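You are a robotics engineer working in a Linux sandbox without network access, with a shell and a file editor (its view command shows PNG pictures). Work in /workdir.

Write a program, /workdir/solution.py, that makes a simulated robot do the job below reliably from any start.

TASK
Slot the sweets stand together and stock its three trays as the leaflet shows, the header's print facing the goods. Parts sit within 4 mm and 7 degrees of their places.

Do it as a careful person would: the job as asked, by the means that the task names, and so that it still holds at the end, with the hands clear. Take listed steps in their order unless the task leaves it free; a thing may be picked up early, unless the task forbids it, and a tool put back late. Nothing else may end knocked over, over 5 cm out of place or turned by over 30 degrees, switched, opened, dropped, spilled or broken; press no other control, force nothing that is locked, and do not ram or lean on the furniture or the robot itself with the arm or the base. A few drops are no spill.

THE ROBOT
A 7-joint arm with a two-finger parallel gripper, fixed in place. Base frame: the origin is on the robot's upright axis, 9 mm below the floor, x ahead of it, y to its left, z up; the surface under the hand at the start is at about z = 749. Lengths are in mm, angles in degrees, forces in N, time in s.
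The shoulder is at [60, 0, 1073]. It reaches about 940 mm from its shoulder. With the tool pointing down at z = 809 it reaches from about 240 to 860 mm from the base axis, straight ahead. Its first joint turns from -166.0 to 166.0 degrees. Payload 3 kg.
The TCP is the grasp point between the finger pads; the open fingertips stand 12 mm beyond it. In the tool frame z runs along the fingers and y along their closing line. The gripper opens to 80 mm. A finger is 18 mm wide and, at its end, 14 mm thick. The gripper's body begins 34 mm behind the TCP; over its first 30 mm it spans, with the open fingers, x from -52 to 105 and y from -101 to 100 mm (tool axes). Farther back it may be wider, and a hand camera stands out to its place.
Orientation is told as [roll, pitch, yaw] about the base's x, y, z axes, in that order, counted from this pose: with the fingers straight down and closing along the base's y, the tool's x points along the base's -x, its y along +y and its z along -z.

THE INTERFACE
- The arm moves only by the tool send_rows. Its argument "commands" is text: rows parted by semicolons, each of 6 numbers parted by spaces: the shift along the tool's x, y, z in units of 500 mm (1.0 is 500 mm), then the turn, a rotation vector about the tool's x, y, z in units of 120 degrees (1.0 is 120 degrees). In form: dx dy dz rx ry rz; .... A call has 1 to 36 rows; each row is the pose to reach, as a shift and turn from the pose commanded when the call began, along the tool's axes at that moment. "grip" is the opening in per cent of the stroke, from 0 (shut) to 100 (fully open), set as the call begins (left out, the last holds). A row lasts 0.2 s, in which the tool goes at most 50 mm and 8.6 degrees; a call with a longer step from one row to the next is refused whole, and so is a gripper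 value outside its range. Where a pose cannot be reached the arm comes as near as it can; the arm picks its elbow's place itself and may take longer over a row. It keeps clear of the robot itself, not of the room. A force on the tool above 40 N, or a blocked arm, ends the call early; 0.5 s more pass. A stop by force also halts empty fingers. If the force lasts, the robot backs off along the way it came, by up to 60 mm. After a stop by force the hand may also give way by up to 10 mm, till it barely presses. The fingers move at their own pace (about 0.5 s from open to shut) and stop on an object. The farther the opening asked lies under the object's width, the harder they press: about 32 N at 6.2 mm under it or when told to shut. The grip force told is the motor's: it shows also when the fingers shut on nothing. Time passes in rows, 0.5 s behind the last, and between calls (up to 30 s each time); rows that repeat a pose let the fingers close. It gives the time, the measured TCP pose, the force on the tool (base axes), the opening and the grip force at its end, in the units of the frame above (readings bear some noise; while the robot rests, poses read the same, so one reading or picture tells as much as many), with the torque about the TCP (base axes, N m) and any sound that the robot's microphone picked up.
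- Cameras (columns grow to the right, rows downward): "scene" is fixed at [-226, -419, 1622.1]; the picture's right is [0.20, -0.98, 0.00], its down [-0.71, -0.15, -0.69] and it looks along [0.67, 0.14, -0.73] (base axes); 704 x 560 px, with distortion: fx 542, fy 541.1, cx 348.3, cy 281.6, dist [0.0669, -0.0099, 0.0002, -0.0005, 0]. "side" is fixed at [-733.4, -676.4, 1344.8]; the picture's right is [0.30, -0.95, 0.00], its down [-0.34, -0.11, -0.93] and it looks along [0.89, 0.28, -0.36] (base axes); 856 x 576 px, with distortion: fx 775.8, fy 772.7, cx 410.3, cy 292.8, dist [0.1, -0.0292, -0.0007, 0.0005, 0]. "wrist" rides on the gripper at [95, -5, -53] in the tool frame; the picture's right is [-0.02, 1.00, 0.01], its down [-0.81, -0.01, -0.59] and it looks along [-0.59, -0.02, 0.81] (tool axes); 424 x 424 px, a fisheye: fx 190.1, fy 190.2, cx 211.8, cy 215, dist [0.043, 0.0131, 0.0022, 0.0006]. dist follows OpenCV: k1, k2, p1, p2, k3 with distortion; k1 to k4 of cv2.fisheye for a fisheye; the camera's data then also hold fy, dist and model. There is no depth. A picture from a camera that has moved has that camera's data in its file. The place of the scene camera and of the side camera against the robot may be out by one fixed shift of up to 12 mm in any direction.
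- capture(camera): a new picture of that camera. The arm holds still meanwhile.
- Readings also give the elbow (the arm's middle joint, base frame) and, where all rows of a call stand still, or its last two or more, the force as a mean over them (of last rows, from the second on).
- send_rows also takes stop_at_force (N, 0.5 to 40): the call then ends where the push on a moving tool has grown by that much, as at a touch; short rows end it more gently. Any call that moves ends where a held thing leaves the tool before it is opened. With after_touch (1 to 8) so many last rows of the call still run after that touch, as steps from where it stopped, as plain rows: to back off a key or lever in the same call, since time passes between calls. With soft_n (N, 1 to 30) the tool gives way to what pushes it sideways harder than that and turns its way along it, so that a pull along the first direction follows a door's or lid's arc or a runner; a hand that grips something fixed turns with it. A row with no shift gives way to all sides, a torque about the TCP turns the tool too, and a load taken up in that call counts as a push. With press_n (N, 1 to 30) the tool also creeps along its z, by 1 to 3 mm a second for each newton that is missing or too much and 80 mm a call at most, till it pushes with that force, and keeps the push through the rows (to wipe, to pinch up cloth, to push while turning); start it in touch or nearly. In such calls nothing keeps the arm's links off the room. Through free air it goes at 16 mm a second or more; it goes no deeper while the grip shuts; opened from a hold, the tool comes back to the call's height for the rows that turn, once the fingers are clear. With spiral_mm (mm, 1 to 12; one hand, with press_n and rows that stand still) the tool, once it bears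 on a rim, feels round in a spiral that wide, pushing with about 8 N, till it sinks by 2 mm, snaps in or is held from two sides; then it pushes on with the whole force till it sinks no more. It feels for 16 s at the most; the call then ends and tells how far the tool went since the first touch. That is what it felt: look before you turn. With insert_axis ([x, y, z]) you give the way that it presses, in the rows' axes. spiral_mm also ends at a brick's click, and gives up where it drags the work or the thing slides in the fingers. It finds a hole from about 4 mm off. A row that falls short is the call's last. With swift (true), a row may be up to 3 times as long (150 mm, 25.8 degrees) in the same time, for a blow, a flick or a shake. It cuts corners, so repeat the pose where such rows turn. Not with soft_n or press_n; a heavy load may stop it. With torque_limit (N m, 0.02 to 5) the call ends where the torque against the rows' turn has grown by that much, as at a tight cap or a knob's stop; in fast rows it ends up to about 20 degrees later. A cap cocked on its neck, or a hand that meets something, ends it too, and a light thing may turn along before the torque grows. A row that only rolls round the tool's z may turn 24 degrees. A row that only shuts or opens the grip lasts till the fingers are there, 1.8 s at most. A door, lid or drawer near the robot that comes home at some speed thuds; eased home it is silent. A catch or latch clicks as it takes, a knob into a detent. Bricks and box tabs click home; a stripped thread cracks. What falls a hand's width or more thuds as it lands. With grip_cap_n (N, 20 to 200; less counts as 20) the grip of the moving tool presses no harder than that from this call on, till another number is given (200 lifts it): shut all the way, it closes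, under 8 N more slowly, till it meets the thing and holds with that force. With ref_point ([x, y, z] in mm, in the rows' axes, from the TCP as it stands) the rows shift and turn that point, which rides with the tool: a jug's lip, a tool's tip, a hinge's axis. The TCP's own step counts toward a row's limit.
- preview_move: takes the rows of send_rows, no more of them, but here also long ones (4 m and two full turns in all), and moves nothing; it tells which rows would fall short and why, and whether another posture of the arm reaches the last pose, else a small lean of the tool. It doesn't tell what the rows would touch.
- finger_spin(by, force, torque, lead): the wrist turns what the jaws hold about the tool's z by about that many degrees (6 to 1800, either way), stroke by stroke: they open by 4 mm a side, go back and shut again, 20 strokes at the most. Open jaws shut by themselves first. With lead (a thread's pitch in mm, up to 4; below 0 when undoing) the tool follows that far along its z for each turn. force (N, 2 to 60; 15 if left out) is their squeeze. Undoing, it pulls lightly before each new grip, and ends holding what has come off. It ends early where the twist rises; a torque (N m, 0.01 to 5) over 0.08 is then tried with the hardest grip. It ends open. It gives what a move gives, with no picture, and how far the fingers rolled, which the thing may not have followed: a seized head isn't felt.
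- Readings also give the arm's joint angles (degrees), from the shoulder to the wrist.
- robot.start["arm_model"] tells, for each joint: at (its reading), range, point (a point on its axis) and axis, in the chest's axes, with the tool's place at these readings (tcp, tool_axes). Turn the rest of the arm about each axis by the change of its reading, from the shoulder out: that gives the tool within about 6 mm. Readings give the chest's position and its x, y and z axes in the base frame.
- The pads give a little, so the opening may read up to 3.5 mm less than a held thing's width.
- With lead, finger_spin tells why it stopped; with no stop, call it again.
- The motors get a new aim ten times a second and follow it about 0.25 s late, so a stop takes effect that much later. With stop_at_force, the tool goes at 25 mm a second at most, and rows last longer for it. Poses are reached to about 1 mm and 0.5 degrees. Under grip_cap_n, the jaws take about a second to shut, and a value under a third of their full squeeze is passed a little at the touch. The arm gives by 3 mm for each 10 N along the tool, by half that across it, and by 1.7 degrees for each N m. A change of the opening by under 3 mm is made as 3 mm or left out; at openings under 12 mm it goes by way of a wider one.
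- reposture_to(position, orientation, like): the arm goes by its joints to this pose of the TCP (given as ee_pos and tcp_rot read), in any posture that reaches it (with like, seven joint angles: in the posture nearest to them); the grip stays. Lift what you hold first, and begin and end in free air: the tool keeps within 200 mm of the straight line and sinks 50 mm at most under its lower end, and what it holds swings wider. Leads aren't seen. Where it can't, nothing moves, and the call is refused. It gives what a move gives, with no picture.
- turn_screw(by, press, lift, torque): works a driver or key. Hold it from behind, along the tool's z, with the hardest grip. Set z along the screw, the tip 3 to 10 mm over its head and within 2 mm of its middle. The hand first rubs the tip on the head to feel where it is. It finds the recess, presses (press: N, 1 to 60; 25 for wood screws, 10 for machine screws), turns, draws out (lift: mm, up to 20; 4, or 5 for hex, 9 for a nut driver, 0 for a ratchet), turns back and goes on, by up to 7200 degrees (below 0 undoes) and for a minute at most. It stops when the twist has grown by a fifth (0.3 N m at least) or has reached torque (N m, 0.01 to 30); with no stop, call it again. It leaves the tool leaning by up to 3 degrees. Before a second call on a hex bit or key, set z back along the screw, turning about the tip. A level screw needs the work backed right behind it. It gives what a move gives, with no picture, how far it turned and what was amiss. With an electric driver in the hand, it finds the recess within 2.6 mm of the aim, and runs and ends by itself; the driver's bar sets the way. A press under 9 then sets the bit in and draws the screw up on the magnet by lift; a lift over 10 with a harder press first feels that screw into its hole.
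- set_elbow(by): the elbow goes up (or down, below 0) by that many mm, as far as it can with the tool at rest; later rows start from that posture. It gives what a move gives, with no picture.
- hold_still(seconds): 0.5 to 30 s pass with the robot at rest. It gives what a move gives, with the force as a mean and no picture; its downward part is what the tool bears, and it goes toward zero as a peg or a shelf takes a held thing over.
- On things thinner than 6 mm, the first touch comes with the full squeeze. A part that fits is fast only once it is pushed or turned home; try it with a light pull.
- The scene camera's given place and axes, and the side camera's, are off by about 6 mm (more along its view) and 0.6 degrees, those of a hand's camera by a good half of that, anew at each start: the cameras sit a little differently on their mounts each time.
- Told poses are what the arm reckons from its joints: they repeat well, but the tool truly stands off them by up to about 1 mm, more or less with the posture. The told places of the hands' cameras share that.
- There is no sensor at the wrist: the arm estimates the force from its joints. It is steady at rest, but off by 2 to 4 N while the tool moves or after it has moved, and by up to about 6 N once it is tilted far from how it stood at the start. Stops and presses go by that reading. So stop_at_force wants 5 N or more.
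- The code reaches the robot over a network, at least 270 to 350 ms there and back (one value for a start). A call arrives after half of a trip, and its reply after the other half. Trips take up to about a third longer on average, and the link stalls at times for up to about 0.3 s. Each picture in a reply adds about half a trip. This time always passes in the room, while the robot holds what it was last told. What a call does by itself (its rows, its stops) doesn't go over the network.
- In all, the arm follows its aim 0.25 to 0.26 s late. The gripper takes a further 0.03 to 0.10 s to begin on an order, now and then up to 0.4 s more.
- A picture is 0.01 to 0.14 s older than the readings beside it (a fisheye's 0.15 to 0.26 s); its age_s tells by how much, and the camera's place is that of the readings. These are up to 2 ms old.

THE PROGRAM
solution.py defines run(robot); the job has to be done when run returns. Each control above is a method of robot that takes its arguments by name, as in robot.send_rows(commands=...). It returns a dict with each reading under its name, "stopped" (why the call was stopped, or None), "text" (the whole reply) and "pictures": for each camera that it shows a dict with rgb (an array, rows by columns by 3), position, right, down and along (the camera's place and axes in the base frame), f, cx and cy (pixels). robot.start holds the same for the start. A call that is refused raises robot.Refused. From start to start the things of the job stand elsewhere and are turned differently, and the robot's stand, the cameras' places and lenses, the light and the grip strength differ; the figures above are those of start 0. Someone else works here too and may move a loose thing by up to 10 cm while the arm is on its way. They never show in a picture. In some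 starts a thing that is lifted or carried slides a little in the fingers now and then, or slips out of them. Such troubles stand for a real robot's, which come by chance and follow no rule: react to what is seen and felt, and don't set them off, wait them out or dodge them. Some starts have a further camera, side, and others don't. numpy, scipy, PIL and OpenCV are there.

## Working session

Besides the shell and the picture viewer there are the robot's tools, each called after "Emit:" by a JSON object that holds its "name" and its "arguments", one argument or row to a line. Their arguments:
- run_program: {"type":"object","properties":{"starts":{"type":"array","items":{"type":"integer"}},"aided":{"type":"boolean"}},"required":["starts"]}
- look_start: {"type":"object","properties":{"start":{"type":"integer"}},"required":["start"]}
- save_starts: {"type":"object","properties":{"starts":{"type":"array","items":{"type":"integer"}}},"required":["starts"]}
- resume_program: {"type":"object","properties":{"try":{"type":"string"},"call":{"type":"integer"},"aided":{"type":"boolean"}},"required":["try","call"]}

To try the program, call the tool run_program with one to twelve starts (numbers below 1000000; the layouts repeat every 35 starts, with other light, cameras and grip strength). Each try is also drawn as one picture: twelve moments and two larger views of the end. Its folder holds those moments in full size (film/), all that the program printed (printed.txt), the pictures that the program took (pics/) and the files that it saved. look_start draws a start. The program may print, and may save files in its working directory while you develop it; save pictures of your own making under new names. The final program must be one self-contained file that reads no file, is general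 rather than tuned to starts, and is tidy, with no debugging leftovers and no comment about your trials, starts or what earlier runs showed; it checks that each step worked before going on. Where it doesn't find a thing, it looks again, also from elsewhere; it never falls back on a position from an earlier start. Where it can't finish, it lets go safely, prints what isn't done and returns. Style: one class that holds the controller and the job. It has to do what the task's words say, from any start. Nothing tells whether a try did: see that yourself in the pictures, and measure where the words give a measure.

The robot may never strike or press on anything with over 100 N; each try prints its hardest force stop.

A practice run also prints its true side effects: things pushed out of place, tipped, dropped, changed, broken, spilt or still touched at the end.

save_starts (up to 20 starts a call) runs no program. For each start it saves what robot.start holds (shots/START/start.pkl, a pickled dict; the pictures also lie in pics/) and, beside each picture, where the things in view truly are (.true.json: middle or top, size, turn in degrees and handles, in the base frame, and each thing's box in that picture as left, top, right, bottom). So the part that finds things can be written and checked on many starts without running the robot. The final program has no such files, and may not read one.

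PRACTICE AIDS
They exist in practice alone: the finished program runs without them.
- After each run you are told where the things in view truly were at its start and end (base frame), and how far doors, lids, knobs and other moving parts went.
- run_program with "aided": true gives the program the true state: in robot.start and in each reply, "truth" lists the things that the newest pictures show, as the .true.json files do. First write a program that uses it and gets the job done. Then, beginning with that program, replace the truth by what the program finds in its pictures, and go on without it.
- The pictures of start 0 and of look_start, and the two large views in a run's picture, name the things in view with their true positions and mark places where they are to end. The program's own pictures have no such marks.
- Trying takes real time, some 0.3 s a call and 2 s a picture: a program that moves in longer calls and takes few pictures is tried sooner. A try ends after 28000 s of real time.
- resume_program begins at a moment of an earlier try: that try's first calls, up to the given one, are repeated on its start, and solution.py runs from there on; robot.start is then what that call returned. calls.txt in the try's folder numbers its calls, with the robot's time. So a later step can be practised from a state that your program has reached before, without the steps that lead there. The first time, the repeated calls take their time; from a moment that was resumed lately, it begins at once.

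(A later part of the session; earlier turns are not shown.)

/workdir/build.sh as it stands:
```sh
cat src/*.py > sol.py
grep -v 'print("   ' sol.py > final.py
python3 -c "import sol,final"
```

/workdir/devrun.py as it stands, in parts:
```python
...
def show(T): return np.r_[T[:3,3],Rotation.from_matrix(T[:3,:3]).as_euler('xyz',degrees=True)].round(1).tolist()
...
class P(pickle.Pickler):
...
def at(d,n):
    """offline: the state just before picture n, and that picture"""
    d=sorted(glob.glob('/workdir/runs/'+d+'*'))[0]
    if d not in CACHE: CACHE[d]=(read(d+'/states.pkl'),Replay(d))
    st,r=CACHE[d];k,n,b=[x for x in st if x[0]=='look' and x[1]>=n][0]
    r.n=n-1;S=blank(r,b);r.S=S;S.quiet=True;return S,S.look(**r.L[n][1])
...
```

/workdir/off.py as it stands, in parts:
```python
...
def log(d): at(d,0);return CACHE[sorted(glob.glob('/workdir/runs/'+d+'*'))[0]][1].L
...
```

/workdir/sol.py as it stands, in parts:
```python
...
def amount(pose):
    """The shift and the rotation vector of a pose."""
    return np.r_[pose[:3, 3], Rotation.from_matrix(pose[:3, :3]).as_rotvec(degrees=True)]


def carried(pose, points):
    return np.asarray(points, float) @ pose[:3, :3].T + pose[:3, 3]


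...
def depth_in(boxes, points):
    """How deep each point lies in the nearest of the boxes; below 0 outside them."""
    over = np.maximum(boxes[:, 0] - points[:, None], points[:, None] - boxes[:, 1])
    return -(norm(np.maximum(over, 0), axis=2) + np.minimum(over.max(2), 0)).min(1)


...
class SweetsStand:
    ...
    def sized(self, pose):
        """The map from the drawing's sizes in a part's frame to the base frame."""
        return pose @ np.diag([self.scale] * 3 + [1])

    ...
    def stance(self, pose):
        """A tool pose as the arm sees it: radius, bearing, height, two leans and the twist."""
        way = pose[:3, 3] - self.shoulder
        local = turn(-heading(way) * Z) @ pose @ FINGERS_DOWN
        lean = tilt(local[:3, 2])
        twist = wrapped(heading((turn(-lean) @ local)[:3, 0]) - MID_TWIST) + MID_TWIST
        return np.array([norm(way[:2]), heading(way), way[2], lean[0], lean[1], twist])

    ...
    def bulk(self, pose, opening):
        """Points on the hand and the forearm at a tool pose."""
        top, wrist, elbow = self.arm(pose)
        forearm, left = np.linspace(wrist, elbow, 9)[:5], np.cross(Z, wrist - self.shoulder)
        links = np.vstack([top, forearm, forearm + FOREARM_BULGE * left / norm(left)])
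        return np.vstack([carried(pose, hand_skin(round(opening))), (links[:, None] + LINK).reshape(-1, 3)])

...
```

View /workdir/v/a.png

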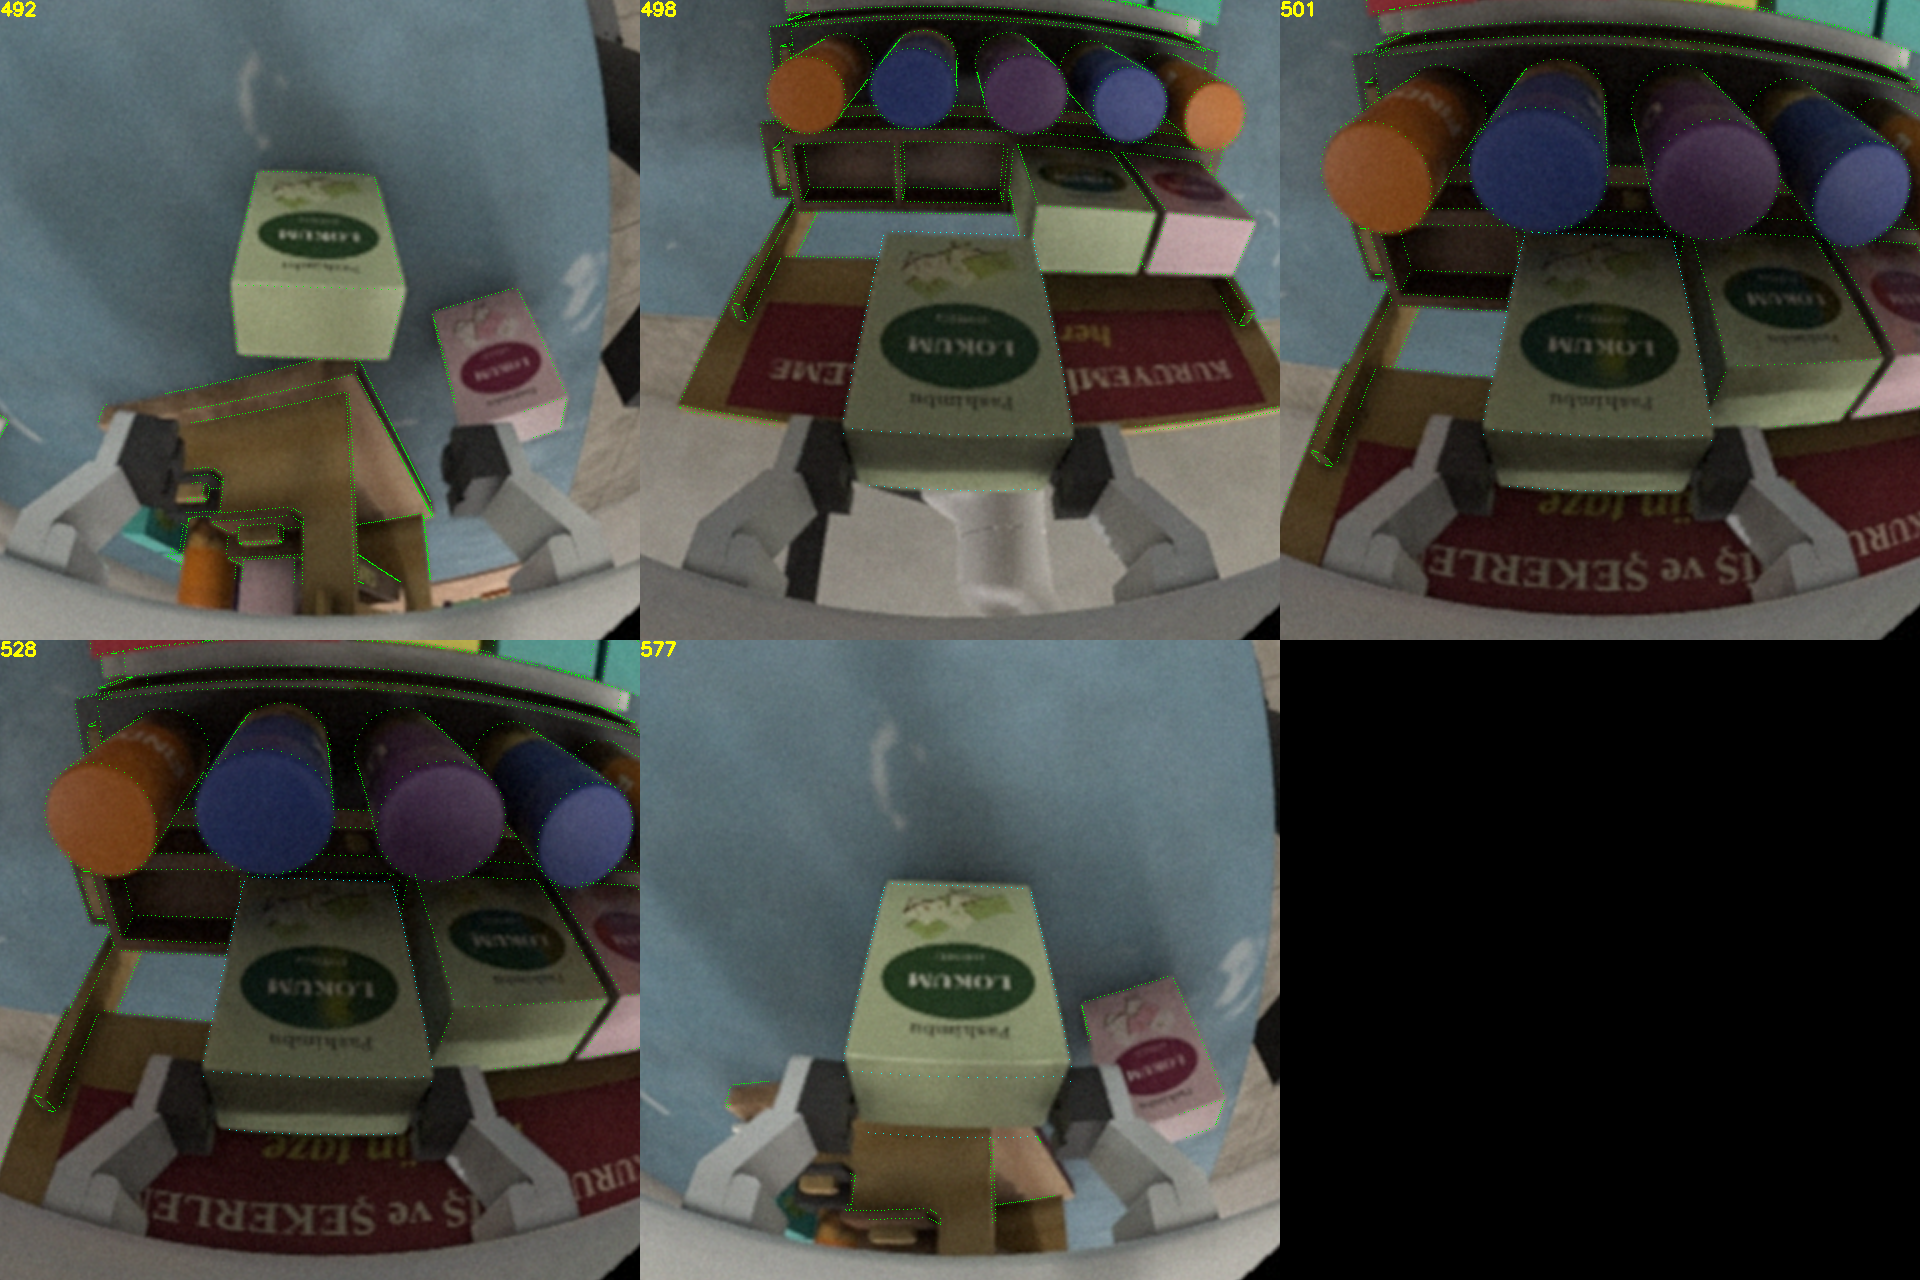

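```bash
cd /workdir && python3 - <<'E'
from off import *
d='067_start257';L=log(d)
for n in (499,500,502,505,508,511,514,517,520,597,598,600,601):
    o=L[n][2];print(n,o['ee_pos'],o['tcp_rot'],o['ft_force'],o['ft_torque'],o['joint angles'],o['elbow'],(o['stopped'] or '')[:18])
for n in (501,599):
    S,v=at(d,n);print(show(S.base.pose),amount(inv(S.base.pose@S.task.seat@S.task.twin)@S.held.pose).round(1),S.stance(S.tool).round(),np.round(S.arm(S.tool)).tolist())
    h=[p for p in S.parts if p.name=='header'][0];P=carried(inv(S.sized(h.pose)),S.bulk(S.tool,47));D=depth_in(HEADER.boxes,P);k=D.argmax();print(D[k],P[k].round(),len(P)-k)
E
```

```text
499 [392.1, 339.7, 1000.4] [-0.2, -7.9, -144.1] [0.6, 1.8, -0.4] [-0.19, 0.09, -0.09] [22.4, -3.5, 22.6, 131.9, 3.2, 59.1, -172.8] [100.0, 51.0, 1392.9] 
500 [392.1, 341.4, 930.1] [-0.2, -7.9, -144.1] [0.8, 0.4, 0.4] [-0.14, 0.17, 0.1] [22.6, 4.1, 22.8, 135.3, -0.1, 48.7, -170.3] [138.1, 67.1, 1383.0] 
502 [391.5, 340.6, 926.2] [0.2, -8.2, -144.2] [1.1, 0.5, 1.7] [-0.15, 0.19, -0.02] [22.7, 4.6, 22.8, 135.3, -0.8, 48.6, -169.8] [141.0, 67.9, 1382.0] stopped in row 7: 
505 [392.0, 340.7, 926.2] [0.2, -8.2, -144.2] [0.3, 1.1, 0.8] [-0.11, 0.05, 0.05] [22.6, 4.6, 22.8, 135.3, -0.8, 48.6, -169.8] [141.1, 67.8, 1381.8] stopped in row 7: 
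508 [391.9, 340.5, 926.3] [0.2, -8.2, -144.2] [0.3, 1.0, 1.2] [-0.12, 0.05, 0.0] [22.6, 4.6, 22.9, 135.3, -0.8, 48.6, -169.8] [141.0, 68.0, 1382.1] stopped in row 7: 
511 [391.2, 340.6, 925.9] [-0.2, -7.9, -144.1] [0.8, 1.1, 2.0] [-0.25, 0.11, 0.15] [22.5, 4.4, 22.9, 135.7, -0.3, 48.0, -170.2] [140.1, 68.0, 1382.0] stopped in row 7: 
514 [391.0, 338.9, 926.2] [-0.2, -7.9, -144.1] [-0.7, 2.1, 2.5] [-0.23, 0.01, 0.1] [22.4, 4.1, 22.9, 135.9, -0.2, 48.1, -170.4] [139.0, 67.0, 1382.9] stopped in row 6: 
517 [392.6, 341.8, 926.1] [0.1, -7.9, -144.2] [-0.8, 1.4, 2.7] [-0.25, -0.1, 0.12] [22.5, 4.7, 23.0, 135.2, -0.9, 48.3, -169.7] [142.2, 69.2, 1382.0] stopped in row 8: 
520 [390.6, 341.4, 925.6] [0.1, -8.0, -144.2] [0.0, 2.0, 7.5] [-0.38, 0.18, 0.06] [22.5, 4.5, 23.1, 135.5, -0.7, 48.3, -169.6] [140.9, 68.1, 1382.0] 
597 [391.9, 340.4, 1001.2] [0.0, -7.9, -144.1] [-0.5, 0.4, -0.5] [-0.09, 0.06, 0.1] [23.0, -3.5, 22.1, 131.8, 3.0, 59.2, -172.6] [99.8, 51.1, 1393.0] 
598 [392.2, 340.3, 930.0] [0.0, -7.9, -144.1] [-0.1, 0.7, -0.6] [-0.07, 0.03, 0.21] [23.2, 3.9, 22.2, 135.5, -0.2, 48.7, -170.3] [138.4, 67.1, 1383.1] 
600 [390.6, 340.3, 922.3] [0.0, -7.9, -144.1] [0.1, 1.1, -0.2] [-0.09, 0.11, 0.2] [23.2, 4.8, 22.2, 135.9, -0.6, 47.5, -169.9] [142.0, 68.9, 1382.0] 
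601 [390.8, 340.3, 924.0] [0.0, -7.9, -144.1] [-0.2, 1.0, -1.0] [-0.16, 0.1, 0.05] [23.2, 4.5, 22.2, 135.8, -0.5, 47.8, -170.0] [141.0, 67.8, 1382.0] 
[436.4, 339.6, 746.7, 0.0, 0.0, -144.3] [-0.4 -1.1 18.5 -0.2  0.1  0.1] [ 476.   46. -143.    2.    8.  170.] [[415.0, 357.0, 1135.0], [354.0, 295.0, 1147.0], [133.0, 73.0, 1383.0]]
-13.17967075397455 [ -4.  -6. 113.] 2987
[436.3, 339.8, 746.8, 0.0, 0.0, -144.3] [-0.2  0.1 18.4 -0.  -0.2  0.1] [ 476.   46. -143.    1.    8.  170.] [[415.0, 357.0, 1135.0], [354.0, 295.0, 1147.0], [132.0, 73.0, 1383.0]]
-13.058581008213435 [ -4.  -4. 113.] 2987
```

Emit:
{"name": "run_program", "arguments": {
  "starts": [272,273,274,275,276,277,278,279,280,281,282,283],
  "aided": true
}}

```text
start 272: the simulator could not run this start; take another

start 273: the simulator could not run this start; take another

start 274: the simulator could not run this start; take another

start 275: the simulator could not run this start; take another

start 276: the simulator could not run this start; take another

start 277: the simulator could not run this start; take another

start 278: the simulator could not run this start; take another

start 279: the simulator could not run this start; take another

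start 280: the simulator could not run this start; take another

start 281: the simulator could not run this start; take another

start 282: the simulator could not run this start; take another

start 283: the simulator could not run this start; take another
```

```bash
cd /workdir; df -h /workdir /tmp; free -m; du -sh runs; ls -d runs/06[89]* 2>/dev/null | head -3; ls -la runs/068_start272 2>/dev/null; ps -u $(id -u) -o pid,etime,rss,cmd | head; cat solution.py
```

```text
Filesystem      Size  Used Avail Use% Mounted on
/dev/vda        252G   13G   69G  15% /
/dev/vda        252G   13G   69G  15% /
               total        used        free      shared  buff/cache   available
Mem:            3984         405        3286          13         566        3579
Swap:              0           0           0
11G	runs
runs/068_start272
runs/068_start273
runs/068_start274
total 9932
drwxr-xr-x   4 agent agent    4096 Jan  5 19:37 .
drwxr-xr-x 213 agent agent   12288 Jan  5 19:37 ..
drwxr-xr-x   2 agent agent   12288 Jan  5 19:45 .link
-rw-r--r--   1 agent agent 9675720 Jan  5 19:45 log.pkl
-rw-r--r--   1 agent agent    1497 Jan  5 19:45 out.txt
drwxr-xr-x   2 agent agent    4096 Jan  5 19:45 pics
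-rw-r--r--   1 agent agent       0 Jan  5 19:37 printed.txt
-rw-r--r--   1 agent agent     252 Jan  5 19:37 solution.py
-rw-r--r--   1 agent agent  446428 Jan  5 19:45 states.pkl
  PID     ELAPSED   RSS CMD
  448  1-04:21:48  5148 bash /dev/fd/3
21982       00:00  3376 bash /dev/fd/3
21983       00:00  2888 bash /dev/fd/3
21992       00:00  3924 ps -u 1000 -o pid,etime,rss,cmd
21993       00:00  3200 head
import sys; sys.path.insert(0,'/workdir')
from devrun import *
def run(robot):
    S=begin(robot)
    sys.stdout=open('out.txt','w',buffering=1)
    try:
        S.run();S.mark('END')
    except Exception: print('FAILED',traceback.format_exc()[-900:])
```

```bash
cd /workdir && for d in runs/068_*; do echo "$d $(ls -la --time-style=full-iso $d/log.pkl 2>/dev/null | awk '{print $5,$7}') $(grep '^==' $d/out.txt 2>/dev/null | tail -1) | $(grep -c FAILED $d/out.txt 2>/dev/null)"; done; tail -3 runs/068_start272/out.txt
```

```text
runs/068_start272 9675720 19:45:24.127181056 == side board @115 t=304 cpu=65 | 0
runs/068_start273 9619964 19:45:25.191181095 == side board @83 t=225 cpu=62 | 0
runs/068_start274 9026511 19:45:23.803181044 == side board @115 t=303 cpu=68 | 0
runs/068_start275 6614458 19:45:21.955180977 == side board @71 t=222 cpu=86 | 0
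runs/068_start276 7258956 19:45:25.363181101 == side board @85 t=232 cpu=66 | 0
runs/068_start277 9266787 19:45:19.451180885 == side board @113 t=294 cpu=73 | 0
runs/068_start278 8733348 19:45:22.395180993 == side board @104 t=262 cpu=59 | 0
runs/068_start279 9835451 19:45:25.591181110 == side board @95 t=272 cpu=69 | 0
runs/068_start280 8187681 19:45:24.101662939 == side board @107 t=291 cpu=77 | 0
runs/068_start281 8678911 19:45:24.351325344 == side board @82 t=232 cpu=64 | 0
runs/068_start282 10266267 19:45:21.715180968 == white tray @123 t=332 cpu=66 | 0
runs/068_start283 8073574 19:45:21.791180971 == side board @123 t=322 cpu=72 | 0
   gate [0 0] [0. 0.] True [ 0.3  0.2 -4. ] 5.5
   off [ 2.7  0.2  3.2  0.1 -0.9  0.2] [-3.8, -6.8, 14.7]
   ends [5.8 3.3]
```

```bash
cd /workdir && sh build.sh && cp final.py solution.py && wc -l solution.py && df -h . | tail -1 && free -m && sed -n 1,520p solution.py
```

```text
1971 solution.py
/dev/vda        252G   13G   69G  15% /
               total        used        free      shared  buff/cache   available
Mem:            3984         452        3138          13         666        3532
Swap:              0           0           0
"""Slots the sweets stand together and stocks it as its leaflet shows.

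Every part has an edge model. The models are found in the hand camera's pictures and fitted to
them, which also gives the table's height, the kit's size and the error of the camera's mount.
Lengths are in mm and angles in degrees; a pose is a 4 x 4 matrix in the robot's base frame.
"""
import contextlib
import functools
import itertools
from collections import Counter

import cv2
import numpy as np
from numpy.linalg import inv, norm
from scipy.ndimage import distance_transform_edt
from scipy.optimize import linear_sum_assignment
from scipy.spatial import Delaunay, cKDTree
from scipy.spatial.transform import Rotation

X, Y, Z = np.eye(3)


class Record:
    """Named values."""

    def __init__(self, **values):
        self.__dict__.update(values)


# ------------------------------------------------------------------------------------ geometry

def shift(x=0.0, y=0.0, z=0.0):
    pose = np.eye(4)
    pose[:3, 3] = x, y, z
    return pose


def turn(vector):
    """The pose that turns about a rotation vector."""
    pose = np.eye(4)
    pose[:3, :3] = cv2.Rodrigues(np.radians(np.asarray(vector, float)))[0]
    return pose


def about(pose, change):
    """A change that is given in a pose's frame, told in the base frame."""
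    return pose @ change @ inv(pose)


def motion(six):
    """The pose of a shift and a rotation vector."""
    return shift(*six[:3]) @ turn(six[3:])


def amount(pose):
    """The shift and the rotation vector of a pose."""
    return np.r_[pose[:3, 3], Rotation.from_matrix(pose[:3, :3]).as_rotvec(degrees=True)]


def carried(pose, points):
    return np.asarray(points, float) @ pose[:3, :3].T + pose[:3, 3]


def heading(vector):
    return np.degrees(np.arctan2(vector[1], vector[0]))


def wrapped(angle, period=360):
    return (angle + period / 2) % period - period / 2


def tilt(up):
    """The rotation vector of the least turn that takes the upright to a direction."""
    axis = np.array([-up[1], up[0], 0])
    return axis * np.degrees(np.arctan2(norm(axis), up[2])) / (norm(axis) + 1e-12)


def upright(pose):
    return pose[2, 2] > 0.9


def levelled(pose):
    """The pose itself if it is upright, else a level one in its place with x the way it has fallen."""
    return pose if upright(pose) else shift(*pose[:3, 3]) @ turn(heading(pose[:3, 2]) * Z)


def arch(heights):
    """Heights that rise a step early, sink a step late and do not dip in between."""
    padded = np.pad(heights, 1, "edge")
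    heights = np.maximum.reduce([padded[:-2], heights, padded[2:]])
    return np.minimum(np.maximum.accumulate(heights), np.maximum.accumulate(heights[::-1])[::-1])


def block(x, y, depth, width, low, high):
    """The lowest and the highest corner of an upright block round (x, y)."""
    return [[x - depth / 2, y - width / 2, low], [x + depth / 2, y + width / 2, high]]


def box_corners(boxes):
    return boxes[:, list(itertools.product((0, 1), repeat=3)), [0, 1, 2]]


def depth_in(boxes, points):
    """How deep each point lies in the nearest of the boxes; below 0 outside them."""
    over = np.maximum(boxes[:, 0] - points[:, None], points[:, None] - boxes[:, 1])
    return -(norm(np.maximum(over, 0), axis=2) + np.minimum(over.max(2), 0)).min(1)


def blocked(boxes, points, eye):
    """Which points the boxes hide from the eye."""
    rays = eye - points
    slope = 1 / np.where(abs(rays) < 1e-9, 1e-9, rays)
    hidden = np.zeros(len(points), bool)
    for low, high in boxes:
        a, b = (low + 0.05 - points) * slope, (high - 0.05 - points) * slope
        hidden |= np.minimum(a, b).max(1).clip(0) < np.maximum(a, b).min(1).clip(None, 1)
    return hidden


def skin(boxes, step):
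    """Points all over the faces of the boxes."""
    points = []
    for low, high in boxes:
        lines = [np.linspace(a, b, int((b - a) / step) + 2) for a, b in zip(low, high)]
        grid = np.stack(np.meshgrid(*lines), -1).reshape(-1, 3)
        points.append(grid[((grid == low) | (grid == high)).any(1)])
    return np.vstack(points)


def directions(step):
    """Unit vectors that point all ways."""
    points = skin(np.array([block(0, 0, 2, 2, -1, 1)]), step)
    return points / norm(points, axis=1)[:, None]


def patch(x, y, depth, width, height):
    """Points all over a level rectangle."""
    return np.unique(skin(np.array([block(x, y, depth, width, height, height)]), 5), axis=0)


def shape(solids, cuts=(), rings=(), least=1):
    """The model of a body of blocks: points along its edges (at least so many on each), their
    directions, and its bulk."""
    blocks = np.array(list(solids) + list(cuts), float)
    lines = [np.unique(blocks[:, :, k].round(3)) for k in range(3)]
    middles = np.stack(np.meshgrid(*[(g[1:] + g[:-1]) / 2 for g in lines], indexing="ij"), -1)
    filled = np.zeros(middles.shape[:3], bool)
    for number, (low, high) in enumerate(blocks):
        filled[((middles > low) & (middles < high)).all(-1)] = number < len(solids)

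    points, ways = [], []
    for k, (a, b) in enumerate([(1, 2), (0, 2), (0, 1)]):
        cells = np.moveaxis(np.pad(filled, 1).astype(int), k, 2)
        runs = np.diff((np.diff(np.diff(cells, axis=0), axis=1) != 0).astype(int), axis=2)
        for (i, j, first), (_, _, last) in zip(np.argwhere(runs > 0), np.argwhere(runs < 0)):
            low, high = lines[k][first] + 1.5, lines[k][last] - 1.5
            count = max(least, int((high - low) / 2))
            edge = np.zeros((count, 3))
            edge[:, a], edge[:, b] = lines[a][i], lines[b][j]
            edge[:, k] = low + (np.arange(count) + 0.5) / count * (high - low)
            points.append(edge)
            ways.append(np.tile(np.eye(3)[k], (count, 1)))
    angles = np.linspace(0, 2 * np.pi, 48, endpoint=False)[:, None]
    for *centre, radius in rings:
        points.append(centre + radius * (np.cos(angles) * X + np.sin(angles) * Y))
        ways.append(np.cos(angles) * Y - np.sin(angles) * X)

    boxes, left = [], filled.copy()
    while left.any():
        low = np.argwhere(left)[0]
        high = low + 1
        for step in np.eye(3, dtype=int):
            while ((high + step <= filled.shape).all()
                   and filled[tuple(map(slice, low, high + step))].all()):
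                high += step
        left[tuple(map(slice, low, high))] = False
        boxes.append([[g[i] for g, i in zip(lines, corner)] for corner in (low, high)])
    return Record(points=np.vstack(points), ways=np.vstack(ways), boxes=np.array(boxes),
                  size=np.array([g[-1] - g[0] for g in lines]), round=False)


def tube_shape(diameter, height):
    solids = [block(0, 0, diameter * np.cos(a), diameter * np.sin(a), 0, height)
              for a in np.radians([15, 30, 45, 60, 75])]
    model = shape(solids, rings=[(0, 0, z, diameter / 2) for z in (0, height)])
    return Record(points=model.points[-96:], ways=model.ways[-96:], boxes=np.array(solids),
                  size=np.array([diameter, diameter, height], float), round=True)


def tray_shape(pockets=(), rings=()):
    """The model of a tray. In its bulk, round pockets count as square ones."""
    solids = [block(0, 0, 48, 231, 0, 21), block(0, 0, 48, 270, 0, 5)]
    cuts = [block(0, y, 25.4, 7.4, 0, 5) for y in SIDES] + list(pockets)
    model = shape(solids, cuts, rings)
    model.boxes = shape(solids, cuts + [block(x, y, 1.7 * r, 1.7 * r, POCKET_FLOOR, z) for x, y, z, r in rings]).boxes
    return model


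@functools.lru_cache
def falls(model):
    """The ways in which goods or a board can lie on the table: their pose there and what they look like."""
    boxes = [block(0, 0, *model.size[:2], 0, model.size[2])] if model.round else model.boxes
    poses = [shift(-model.size[2] / 2, 0, model.size[abs(yaw) // 90] / 2) @ turn(90 * Y) @ turn(yaw * Z)
             for yaw in ((0,) if model.round else (90, -90) if model is BOARD else (0, 90))]
    return [(pose, shape(np.sort(carried(pose, boxes), axis=1))) for pose in poses]


def new_part(name, pose, seat=None):
    """A thing in the room. seat is its pose on the base, once it has been put there."""
    return Record(name=name, shape=SHAPES[name], pose=pose, seat=seat)


def set_poses(parts, poses):
    for part, pose in zip(parts, poses):
        part.pose = pose


# ------------------------------------------------------------------------------------- the kit
# Sizes are those of the kit's drawing; the real kit is this times a factor that is measured.
# A part's origin is the middle of its underside; on the stand, x runs to the back, y to the left.

SIDES = (122, -122)
SLOT_FLOOR = 4
POST = 77
POCKET_FLOOR = 5
RACK_FLOOR = 5
RACK_PITCH = 35
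FIVE, FOUR = (90, 45, 0, -45, -90), (84, 28, -28, -84)

BASE = shape([block(0, 0, 200, 280, 0, 18)],
             [block(0, y, 181.2, 6.6, SLOT_FLOOR, 18) for y in SIDES])
BOARD = shape([block(0, 0, 180, 6, 0, 26), block(25, 0, 130, 6, 0, 56),
               block(51, 0, 78, 6, 0, 86), block(POST, 0, 26, 6, 0, 180),
               block(-66, 0, 24, 6, 0, 40), block(-14, 0, 24, 6, 0, 70),
               block(38, 0, 24, 6, 0, 100)], [block(POST, 0, 4.8, 6, 155, 180)], least=8)
HEADER = shape([block(0, 0, 4, 270, 0, 100)], [block(0, y, 4, 7, 0, 25) for y in SIDES], least=16)
RACK = shape([block(0, 0, 100, 200, 0, 23.3)], [block(x, 0, 7, 182, RACK_FLOOR, 23.3) for x in (0, -RACK_PITCH)])
SMALL_PACK = shape([block(0, 0, 21.1, 39.1, 0, 60.2)])
LARGE_PACK = shape([block(0, 0, 31, 50, 0, 75.3)])
TUBE = tube_shape(34.2, 76)

SHEET_HEIGHT, SHEET_WIDTH, SHEET_SLOPE = 320, 452, 60
SHEET_SIZES = np.array([0.88, 0.96])
PANEL, PANEL_SCALE = np.array([50, -139, 0]), 0.365
LEAFLET = shape([block(SHEET_HEIGHT / 2, 0, SHEET_HEIGHT, SHEET_WIDTH, -0.2, 0),
                 block(*PANEL[:2], *PANEL_SCALE * BASE.size[:2], 0, 0.1)])
LEAFLET.boxes = np.array([block(x, 0, 8, SHEET_WIDTH, -0.2, 0) for x in range(4, SHEET_HEIGHT, 8)])

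TIERS = [
    Record(tray="white tray", x=-66, z=26, pockets=FIVE, between=47.7, goods=SMALL_PACK,
           shape=tray_shape([block(0, y, 24.3, 42.3, POCKET_FLOOR, 21) for y in FIVE]),
           stock=["mint pack"] * 2 + ["lemon pack"] + ["cherry pack"] * 2),
    Record(tray="black tray", x=-14, z=56, pockets=FIVE, between=59, goods=TUBE,
           shape=tray_shape(rings=[(0, y, 21, 18) for y in FIVE]),
           stock=["hazelnut tube"] * 2 + ["peanut tube"] * 2 + ["raisin tube"]),
    Record(tray="brown tray", x=38, z=86, pockets=FOUR, between=58.8, goods=LARGE_PACK,
           shape=tray_shape([block(0, y, 34.3, 53.2, POCKET_FLOOR, 21) for y in FOUR]),
           stock=["rose pack"] * 2 + ["pistachio pack"] * 2)]

TRAYS = [tier.tray for tier in TIERS]
GOODS = [name for tier in TIERS for name in tier.stock]
LOOSE = TRAYS + GOODS
BOARDS = ["side board"] * 2
SLOTTED = BOARDS + ["header"]
SHAPES = {"base": BASE, "side board": BOARD, "header": HEADER, "rack": RACK, "leaflet": LEAFLET,
          **{tier.tray: tier.shape for tier in TIERS},
          **{name: tier.goods for tier in TIERS for name in tier.stock}}
BEARERS = {BOARD: BASE, HEADER: BOARD, **{tier.shape: BOARD for tier in TIERS},
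           **{tier.goods: tier.shape for tier in TIERS}}

COLOURS = {"mint pack": (85, 176, 168), "lemon pack": (230, 220, 60), "cherry pack": (200, 52, 64),
           "hazelnut tube": (215, 112, 52), "peanut tube": (52, 78, 145),
           "raisin tube": (102, 67, 120), "rose pack": (225, 189, 194),
           "pistachio pack": (192, 204, 155), "white tray": (210, 205, 195),
           "black tray": (62, 61, 63), "brown tray": (112, 80, 60), "base": (205, 165, 108),
           "wood": (130, 95, 55), "paper": (185, 178, 170), "print": (100, 36, 46),
           "table": (65, 90, 110)}
# The share of its height at which the print on goods is least like their own colour.
MARKS = {name: 0.66 if name in ("cherry pack", "rose pack", "pistachio pack") else 0.2 for name in GOODS}


# ------------------------------------------------------------------------------------ the robot

FINGERS_DOWN = np.diag([-1.0, 1, -1, 1])
TIP = 12
STROKE = 80
CAMERA = np.array([90, 0, -52])
SIGHT = np.array([-0.3, 0, 0.954])
ROW_UNITS = np.array([500] * 3 + [120] * 3)
TURN_STEP = 0.5

UPPER_ARM, FOREARM, WRIST_OFFSET, HAND_LENGTH = 326.6, 392.8, 88, 207
FOREARM_KINK, FOREARM_BULGE = 12, 55
SPAN = (232, 710)
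LEAST_BEND = -25
BEARING = 102
MID_TWIST, EASY_TWIST, TWIST = 45, 150, 184
LINK = np.array([80 * way for way in directions(0.25) if way[2] <= 0])

RIG = (4, 4, 5, 0.4, 0.4, 0.4, 0.04, 15)
ON_TABLE = (3, 3, 0, 0, 0, 2)
NEAR, WIDE = (5, 3, 2, 2), (10, 8, 6, 4, 3, 2, 2)
HOVER = 45
GOODS_HEIGHT, STAND_HEIGHT = 70, 225
ROOM = 1300
TRAVEL_MARGIN = 18
HOPELESS = 1000


def told_pose(reading):
    pose = shift(*reading["ee_pos"])
    pose[:3, :3] = Rotation.from_euler("xyz", reading["tcp_rot"], degrees=True).as_matrix()
    return pose @ FINGERS_DOWN


def camera_pose(lens):
    pose = shift(*lens["position"])
    pose[:3, :3] = Rotation.from_matrix(np.column_stack([lens["right"], lens["down"], lens["along"]])).as_matrix()
    return pose


def hand_boxes(opening):
    """The bulk of the hand in the tool's frame; the fingers come first."""
    fingers = [block(0, side * (opening / 2 + middle), width, thick, low, high)
               for side in (1, -1)
               for middle, width, thick, low, high in [(7, 18, 14, -8, TIP), (11, 20, 18, -20, -8),
                                                       (15, 21, 24, -34, -20)]]
    return np.array(fingers + [
        block(0, 0, 40, 204, -50, -34), block(0, 0, 54, 204, -105, -50),
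        block(0, 0, 100, 190, -230, -105), block(-38, 0, 36, 42, -86, -45),
        block(90, 0, 40, 42, -88, -47), block(50, 0, 50, 20, -100, -68)])


@functools.lru_cache
def hand_skin(opening):
    """Points on the hand and on the camera's line of sight to what it holds. Along the hand's edges
    they lie so close that the thin header cannot pass between them."""
    boxes = hand_boxes(opening)
    return np.vstack([skin(boxes[:6], 4), skin(np.delete(boxes[6:], 2, 0), 6), skin(boxes[8:9], 15),
                      *[shape([box]).points[::2] for box in boxes[6:]], np.linspace(CAMERA, [20, 0, -10], 20)])


def hold(place, yaw, lean, width, cost, sink=0.0, forward=0.0):
    """A way to hold a part: where on it, the hand's turn and lean there, and what is between the fingers."""
    return Record(place=place, width=width, cost=cost,
                  pose=turn(yaw * Z) @ shift(forward, 0, -sink) @ turn(lean * Y) @ FINGERS_DOWN)


def usable(model, holds):
    """Those of the holds in which the part is clear of the hand's body and well clear of its camera."""
    def gaps(way):
        points = carried(inv(shift(*way.place) @ way.pose), skin(model.boxes, 8))
        return -depth_in(hand_boxes(0)[6:], points).max(), norm(points - CAMERA, axis=1).min()

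    return [way for way in holds if np.greater(gaps(way), (4, 22)).all()]


def reach_of_tips(lean):
    """How far under the TCP the fingertips of a leaning hand come."""
    return TIP * np.cos(np.radians(lean)) + 9 * abs(np.sin(np.radians(lean)))


def goods_holds(model):
    """Holds by the top; the bite is how far down the fingers come."""
    return [hold(model.size * Z, yaw, lean, model.size[1 - yaw // 90], 150 / bite - 5 + abs(lean) / 10,
                 bite - reach_of_tips(lean), lean / 7 * (abs(lean) > 40))
            for bite in (28, 20, 16, 12, 9.5) for lean in (0, -8, 8, -16, 16, -25, 25, -35, 35, -46)
            for yaw in ((0,) if model.round else (0, 90)) if bite > 6 + abs(lean) / 5]


def lying_holds(model):
    """Holds from above for goods that have fallen over."""
    holds = []
    for (pose, body), yaw, lean in itertools.product(falls(model), range(0, 360, 90), (0, -16, 16, -32, 32, -50, 50)):
        way = hold(model.size * Z / 2, yaw, lean, body.size[0 if yaw % 180 else 1], 15 + yaw % 180 / 15 + abs(lean) / 10,
                   min(24 - body.size[2] / 2, body.size[2] / 2 - 4) - reach_of_tips(lean))
        way.pose = turn(-amount(pose)[3:]) @ way.pose
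        holds.append(way)
    return holds


def tray_holds(tier):
    """Holds across a tray, and with the fingers in two of its pockets."""
    return [hold((0, y, 0), 90, lean, 48, abs(y) / 10 + abs(lean) / 10, -15 - abs(lean) / 10)
            for y in (0, 25, -25, 50, -50) for lean in range(-30, 31, 10)] + [
            hold((0, y, 21), 0, lean, tier.between, 6 + abs(y) / 10 + abs(lean) / 5)
            for y in tier.pockets[1:-1] for lean in (0, -8, 8)]


def board_holds():
    """Holds by the faces of the highest tab and of the post, across the post, and with only the
    fingertips across it, for a board that lies flat."""
    return [hold((x, 0, z), 0, lean, 6, (z - 84) * 0.7 - lean / 10)
            for x, lean in [(20, -20), (23, -26), (27, -26), (30, -32), (32, -39), (32, -46)]
            for z in (84, 88, 92, 94)] + [
            hold((POST, 0, 172), yaw, lean, 6, 8 + yaw / 20 + abs(lean) / 10)
            for yaw in (0, 180) for lean in (-40, -20, 0, 20)] + [
            hold((POST, 0, 170), yaw, lean, 26, 12 + abs(lean) / 10)
            for yaw in (90, -90) for lean in range(-45, 46, 15)] + [
            hold((POST, 0, z), yaw, lean, 26, z / 4, forward=np.sign(lean) * (reach_of_tips(90 - abs(lean)) - 1.5))
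            for z in (125, 165) for yaw in (90, -90) for lean in (45, -45, 54, -54, 90, -90)]


def header_holds():
    """Holds by the top edge; the best ones show the camera the far end."""
    return [hold((0, y * side, 91), 90 * side, lean, 4, (y / 30) ** 2 - y / 20 + abs(lean) / 6)
            for side in (1, -1) for y in range(-90, 91, 30) for lean in (-30, -20, -12, 0, 10, 20, 26)]


def gate(point, rim, depth, slack, nudges, sway=()):
    """A point of a part that has to get by depth past a rim, which lies so high over the point's
    place. It may be off by slack along x and y. The way in is searched with one nudge aside for
    each try, and with the shifts of sway on the way down."""
    return Record(point=np.array(point), rim=rim, depth=depth, slack=np.array(slack), nudges=nudges, sway=sway)


SPIRAL = np.array([np.sqrt(k) * np.array([np.cos(2.4 * k), np.sin(2.4 * k)]) for k in (0, *range(20))])
CROSS = np.array([(0, 0)] + [way for k in range(1, 6) for way in [(0, k), (0, -k), (k, 0), (-k, 0)]])
SWAY = [(x, y, z) for z in (-2, -3.3, -4.6) for x, y in [(0, 0), (2, 0), (-2, 0), (0, 0), (0, 2), (0, -2), (0, 0)]]

# twins: the turns after which a part is as good as before.
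# tip: how a long part is tipped, so that it passes its gates one at a time.
# drop: how far it may slide into its seat by itself where there is no room for the fingers.
# play, rest: how loosely it sits in its seat, and where it is picked up.
# askew: how it slants when one side has caught on the rim.
# doubt: how much better a picture has to fit before it counts as having slid in the fingers.
HANDLING = {
    BOARD: Record(
        twins=[0], tip=0 * X, drop=0, squeeze=200, doubt=0.12, play=(0.5, 0.2, 0.05, 1.2, 0.02, 0.1),
        rest=(1, 0.5, 0, 1.5, 0, 0.5), gates=[gate((0, 0, 0), 14, 7.5, (1.2, 0.4), SPIRAL * (0.4, 0.7))], askew=4 * Y,
        holds=usable(BOARD, board_holds())),
    HEADER: Record(
        twins=[0], tip=-2 * X, drop=0, squeeze=200, doubt=0.05, play=(0.5, 4, 0.05, 0.02, 0.5, 0.2),
        gates=[gate((0, y, 0), 50, 5.5, (0.3, 0.6), SPIRAL * (0, 1)) for y in SIDES] + [
               gate((0, y, 25), 25, 5.5, (0.3, 0.6), CROSS * (0.7, 1.2), SWAY) for y in SIDES], askew=6 * X, rest=(0.5, 2, 0, 0, 3, 0.5),
        holds=usable(HEADER, header_holds())),
    **{tier.shape: Record(
        twins=[0, 180], tip=-2 * X, drop=0, squeeze=200, doubt=0.05, play=(0.5, 1.5, 0.05, 0.02, 0.1, 0.2),
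        gates=[gate((0, y, 0), 14, 5.5, (0.6, 0.5), SPIRAL[:10] * pitch)
               for y, pitch in zip(SIDES, [(0.5, 0.8), (0.8, 0.5)])], askew=3.3 * X,
        rest=(1, 1, 0, 0, 0, 1), holds=usable(tier.shape, tray_holds(tier))) for tier in TIERS},
    **{tier.goods: Record(
        twins=range(0, 360, 10 if tier.goods.round else 180), tip=0 * X, drop=11.5, squeeze=20, doubt=0.12,
        play=(0.5, 0.5, 0.05, 0.2, 0.2, 0.5), gates=[gate((0, 0, 0), 16, 4.5, (0.5, 0.5), SPIRAL * 0.8)], askew=4 * Y,
        rest=(1, 1, 0, 0, 0, 1), holds=goods_holds(tier.goods) + lying_holds(tier.goods)) for tier in TIERS}}
PRESSES = [hold((0, 0, 0), yaw, lean, 0, abs(lean) / 3 + abs(wrapped(yaw, 180)) / 60, -reach_of_tips(lean))
           for yaw in range(0, 360, 15) for lean in range(-60, 61, 12)]


def project(lens, points):
    """Pixels of points that are given in the camera's frame."""
    x, y, z = np.moveaxis(points, -1, 0)
    k = lens.get("dist", np.zeros(5))
    if lens.get("model") == "fisheye":
        r = np.hypot(x, y) + 1e-9
        angle = np.arctan2(r, z)
        gain = angle * np.polyval([k[3], k[2], k[1], k[0], 1], angle ** 2) / r
        u, v = x * gain, y * gain
    else:
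        a, b = x / z.clip(1), y / z.clip(1)
        r2 = (a * a + b * b).clip(0, 2)
        gain = np.polyval([k[4], k[1], k[0], 1], r2)
        u = a * gain + 2 * k[2] * a * b + k[3] * (r2 + 2 * a * a)
        v = b * gain + 2 * k[3] * a * b + k[2] * (r2 + 2 * b * b)
    return np.stack([lens["f"] * u + lens["cx"], lens.get("fy", lens["f"]) * v + lens["cy"]], -1)


def sample(image, pixels, how=cv2.INTER_LINEAR):
    return cv2.remap(image, pixels.astype(np.float32), None, how)


def tint(rgb):
    """Colours as two figures for hue and saturation and a lesser one for brightness."""
    r, g, b = np.moveaxis(np.asarray(rgb, np.float32), -1, 0)
    value = np.maximum(np.maximum(r, g), b) + 6
    return np.stack([(r - (g + b) / 2) / value, 0.87 * (g - b) / value, 0.35 * np.log(value)], -1)


def likeness(tints, colour):
    return np.exp(-0.5 * ((tints - tint(colour)) ** 2).sum(-1) / 0.2 ** 2)


def top_face(model):
    """Points on the faces of a model that lie at its very top."""
    points = skin(model.boxes, 2.5)
    points = points[points[:, 2] > model.size[2] - 0.1]
    return points[(abs(points[:, :2]) < model.size[:2] / 2 - 1).all(1)]


class Setback(Exception):
    """A step that did not work out."""


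class SweetsStand:
    """The controller and the job."""

    def __init__(self, robot):
        self.robot = robot
        self.reading = robot.start
        self.tool = told_pose(robot.start)
        self.mount = inv(self.tool) @ camera_pose(robot.start["pictures"]["wrist"])
        self.shoulder = np.add(robot.start["chest position"], robot.start["arm_model"]["point"][1])
        self.table = 742.0
        self.scale = 0.96
        self.mount_error = {name: np.eye(4) for name in robot.start["pictures"]}
        scene = robot.start["pictures"]["scene"]
        eye, along = np.array(scene["position"]), np.array(scene["along"])
        self.middle = eye + along * (self.table - eye[2]) / along[2]
        self.parts = []
        self.base = self.rack = self.leaflet = self.stock = self.area = None
        self.rack_home = np.eye(4)
        self.steps, self.moved_aside, self.thwarted = [], [], []
        self.passed_over = 0
        self.ceiling = GOODS_HEIGHT
        self.held = self.grip = self.task = None

    # ---------------------------------------------------------------------------------- seeing

    def note_tool(self, pose):
        if self.held:
```

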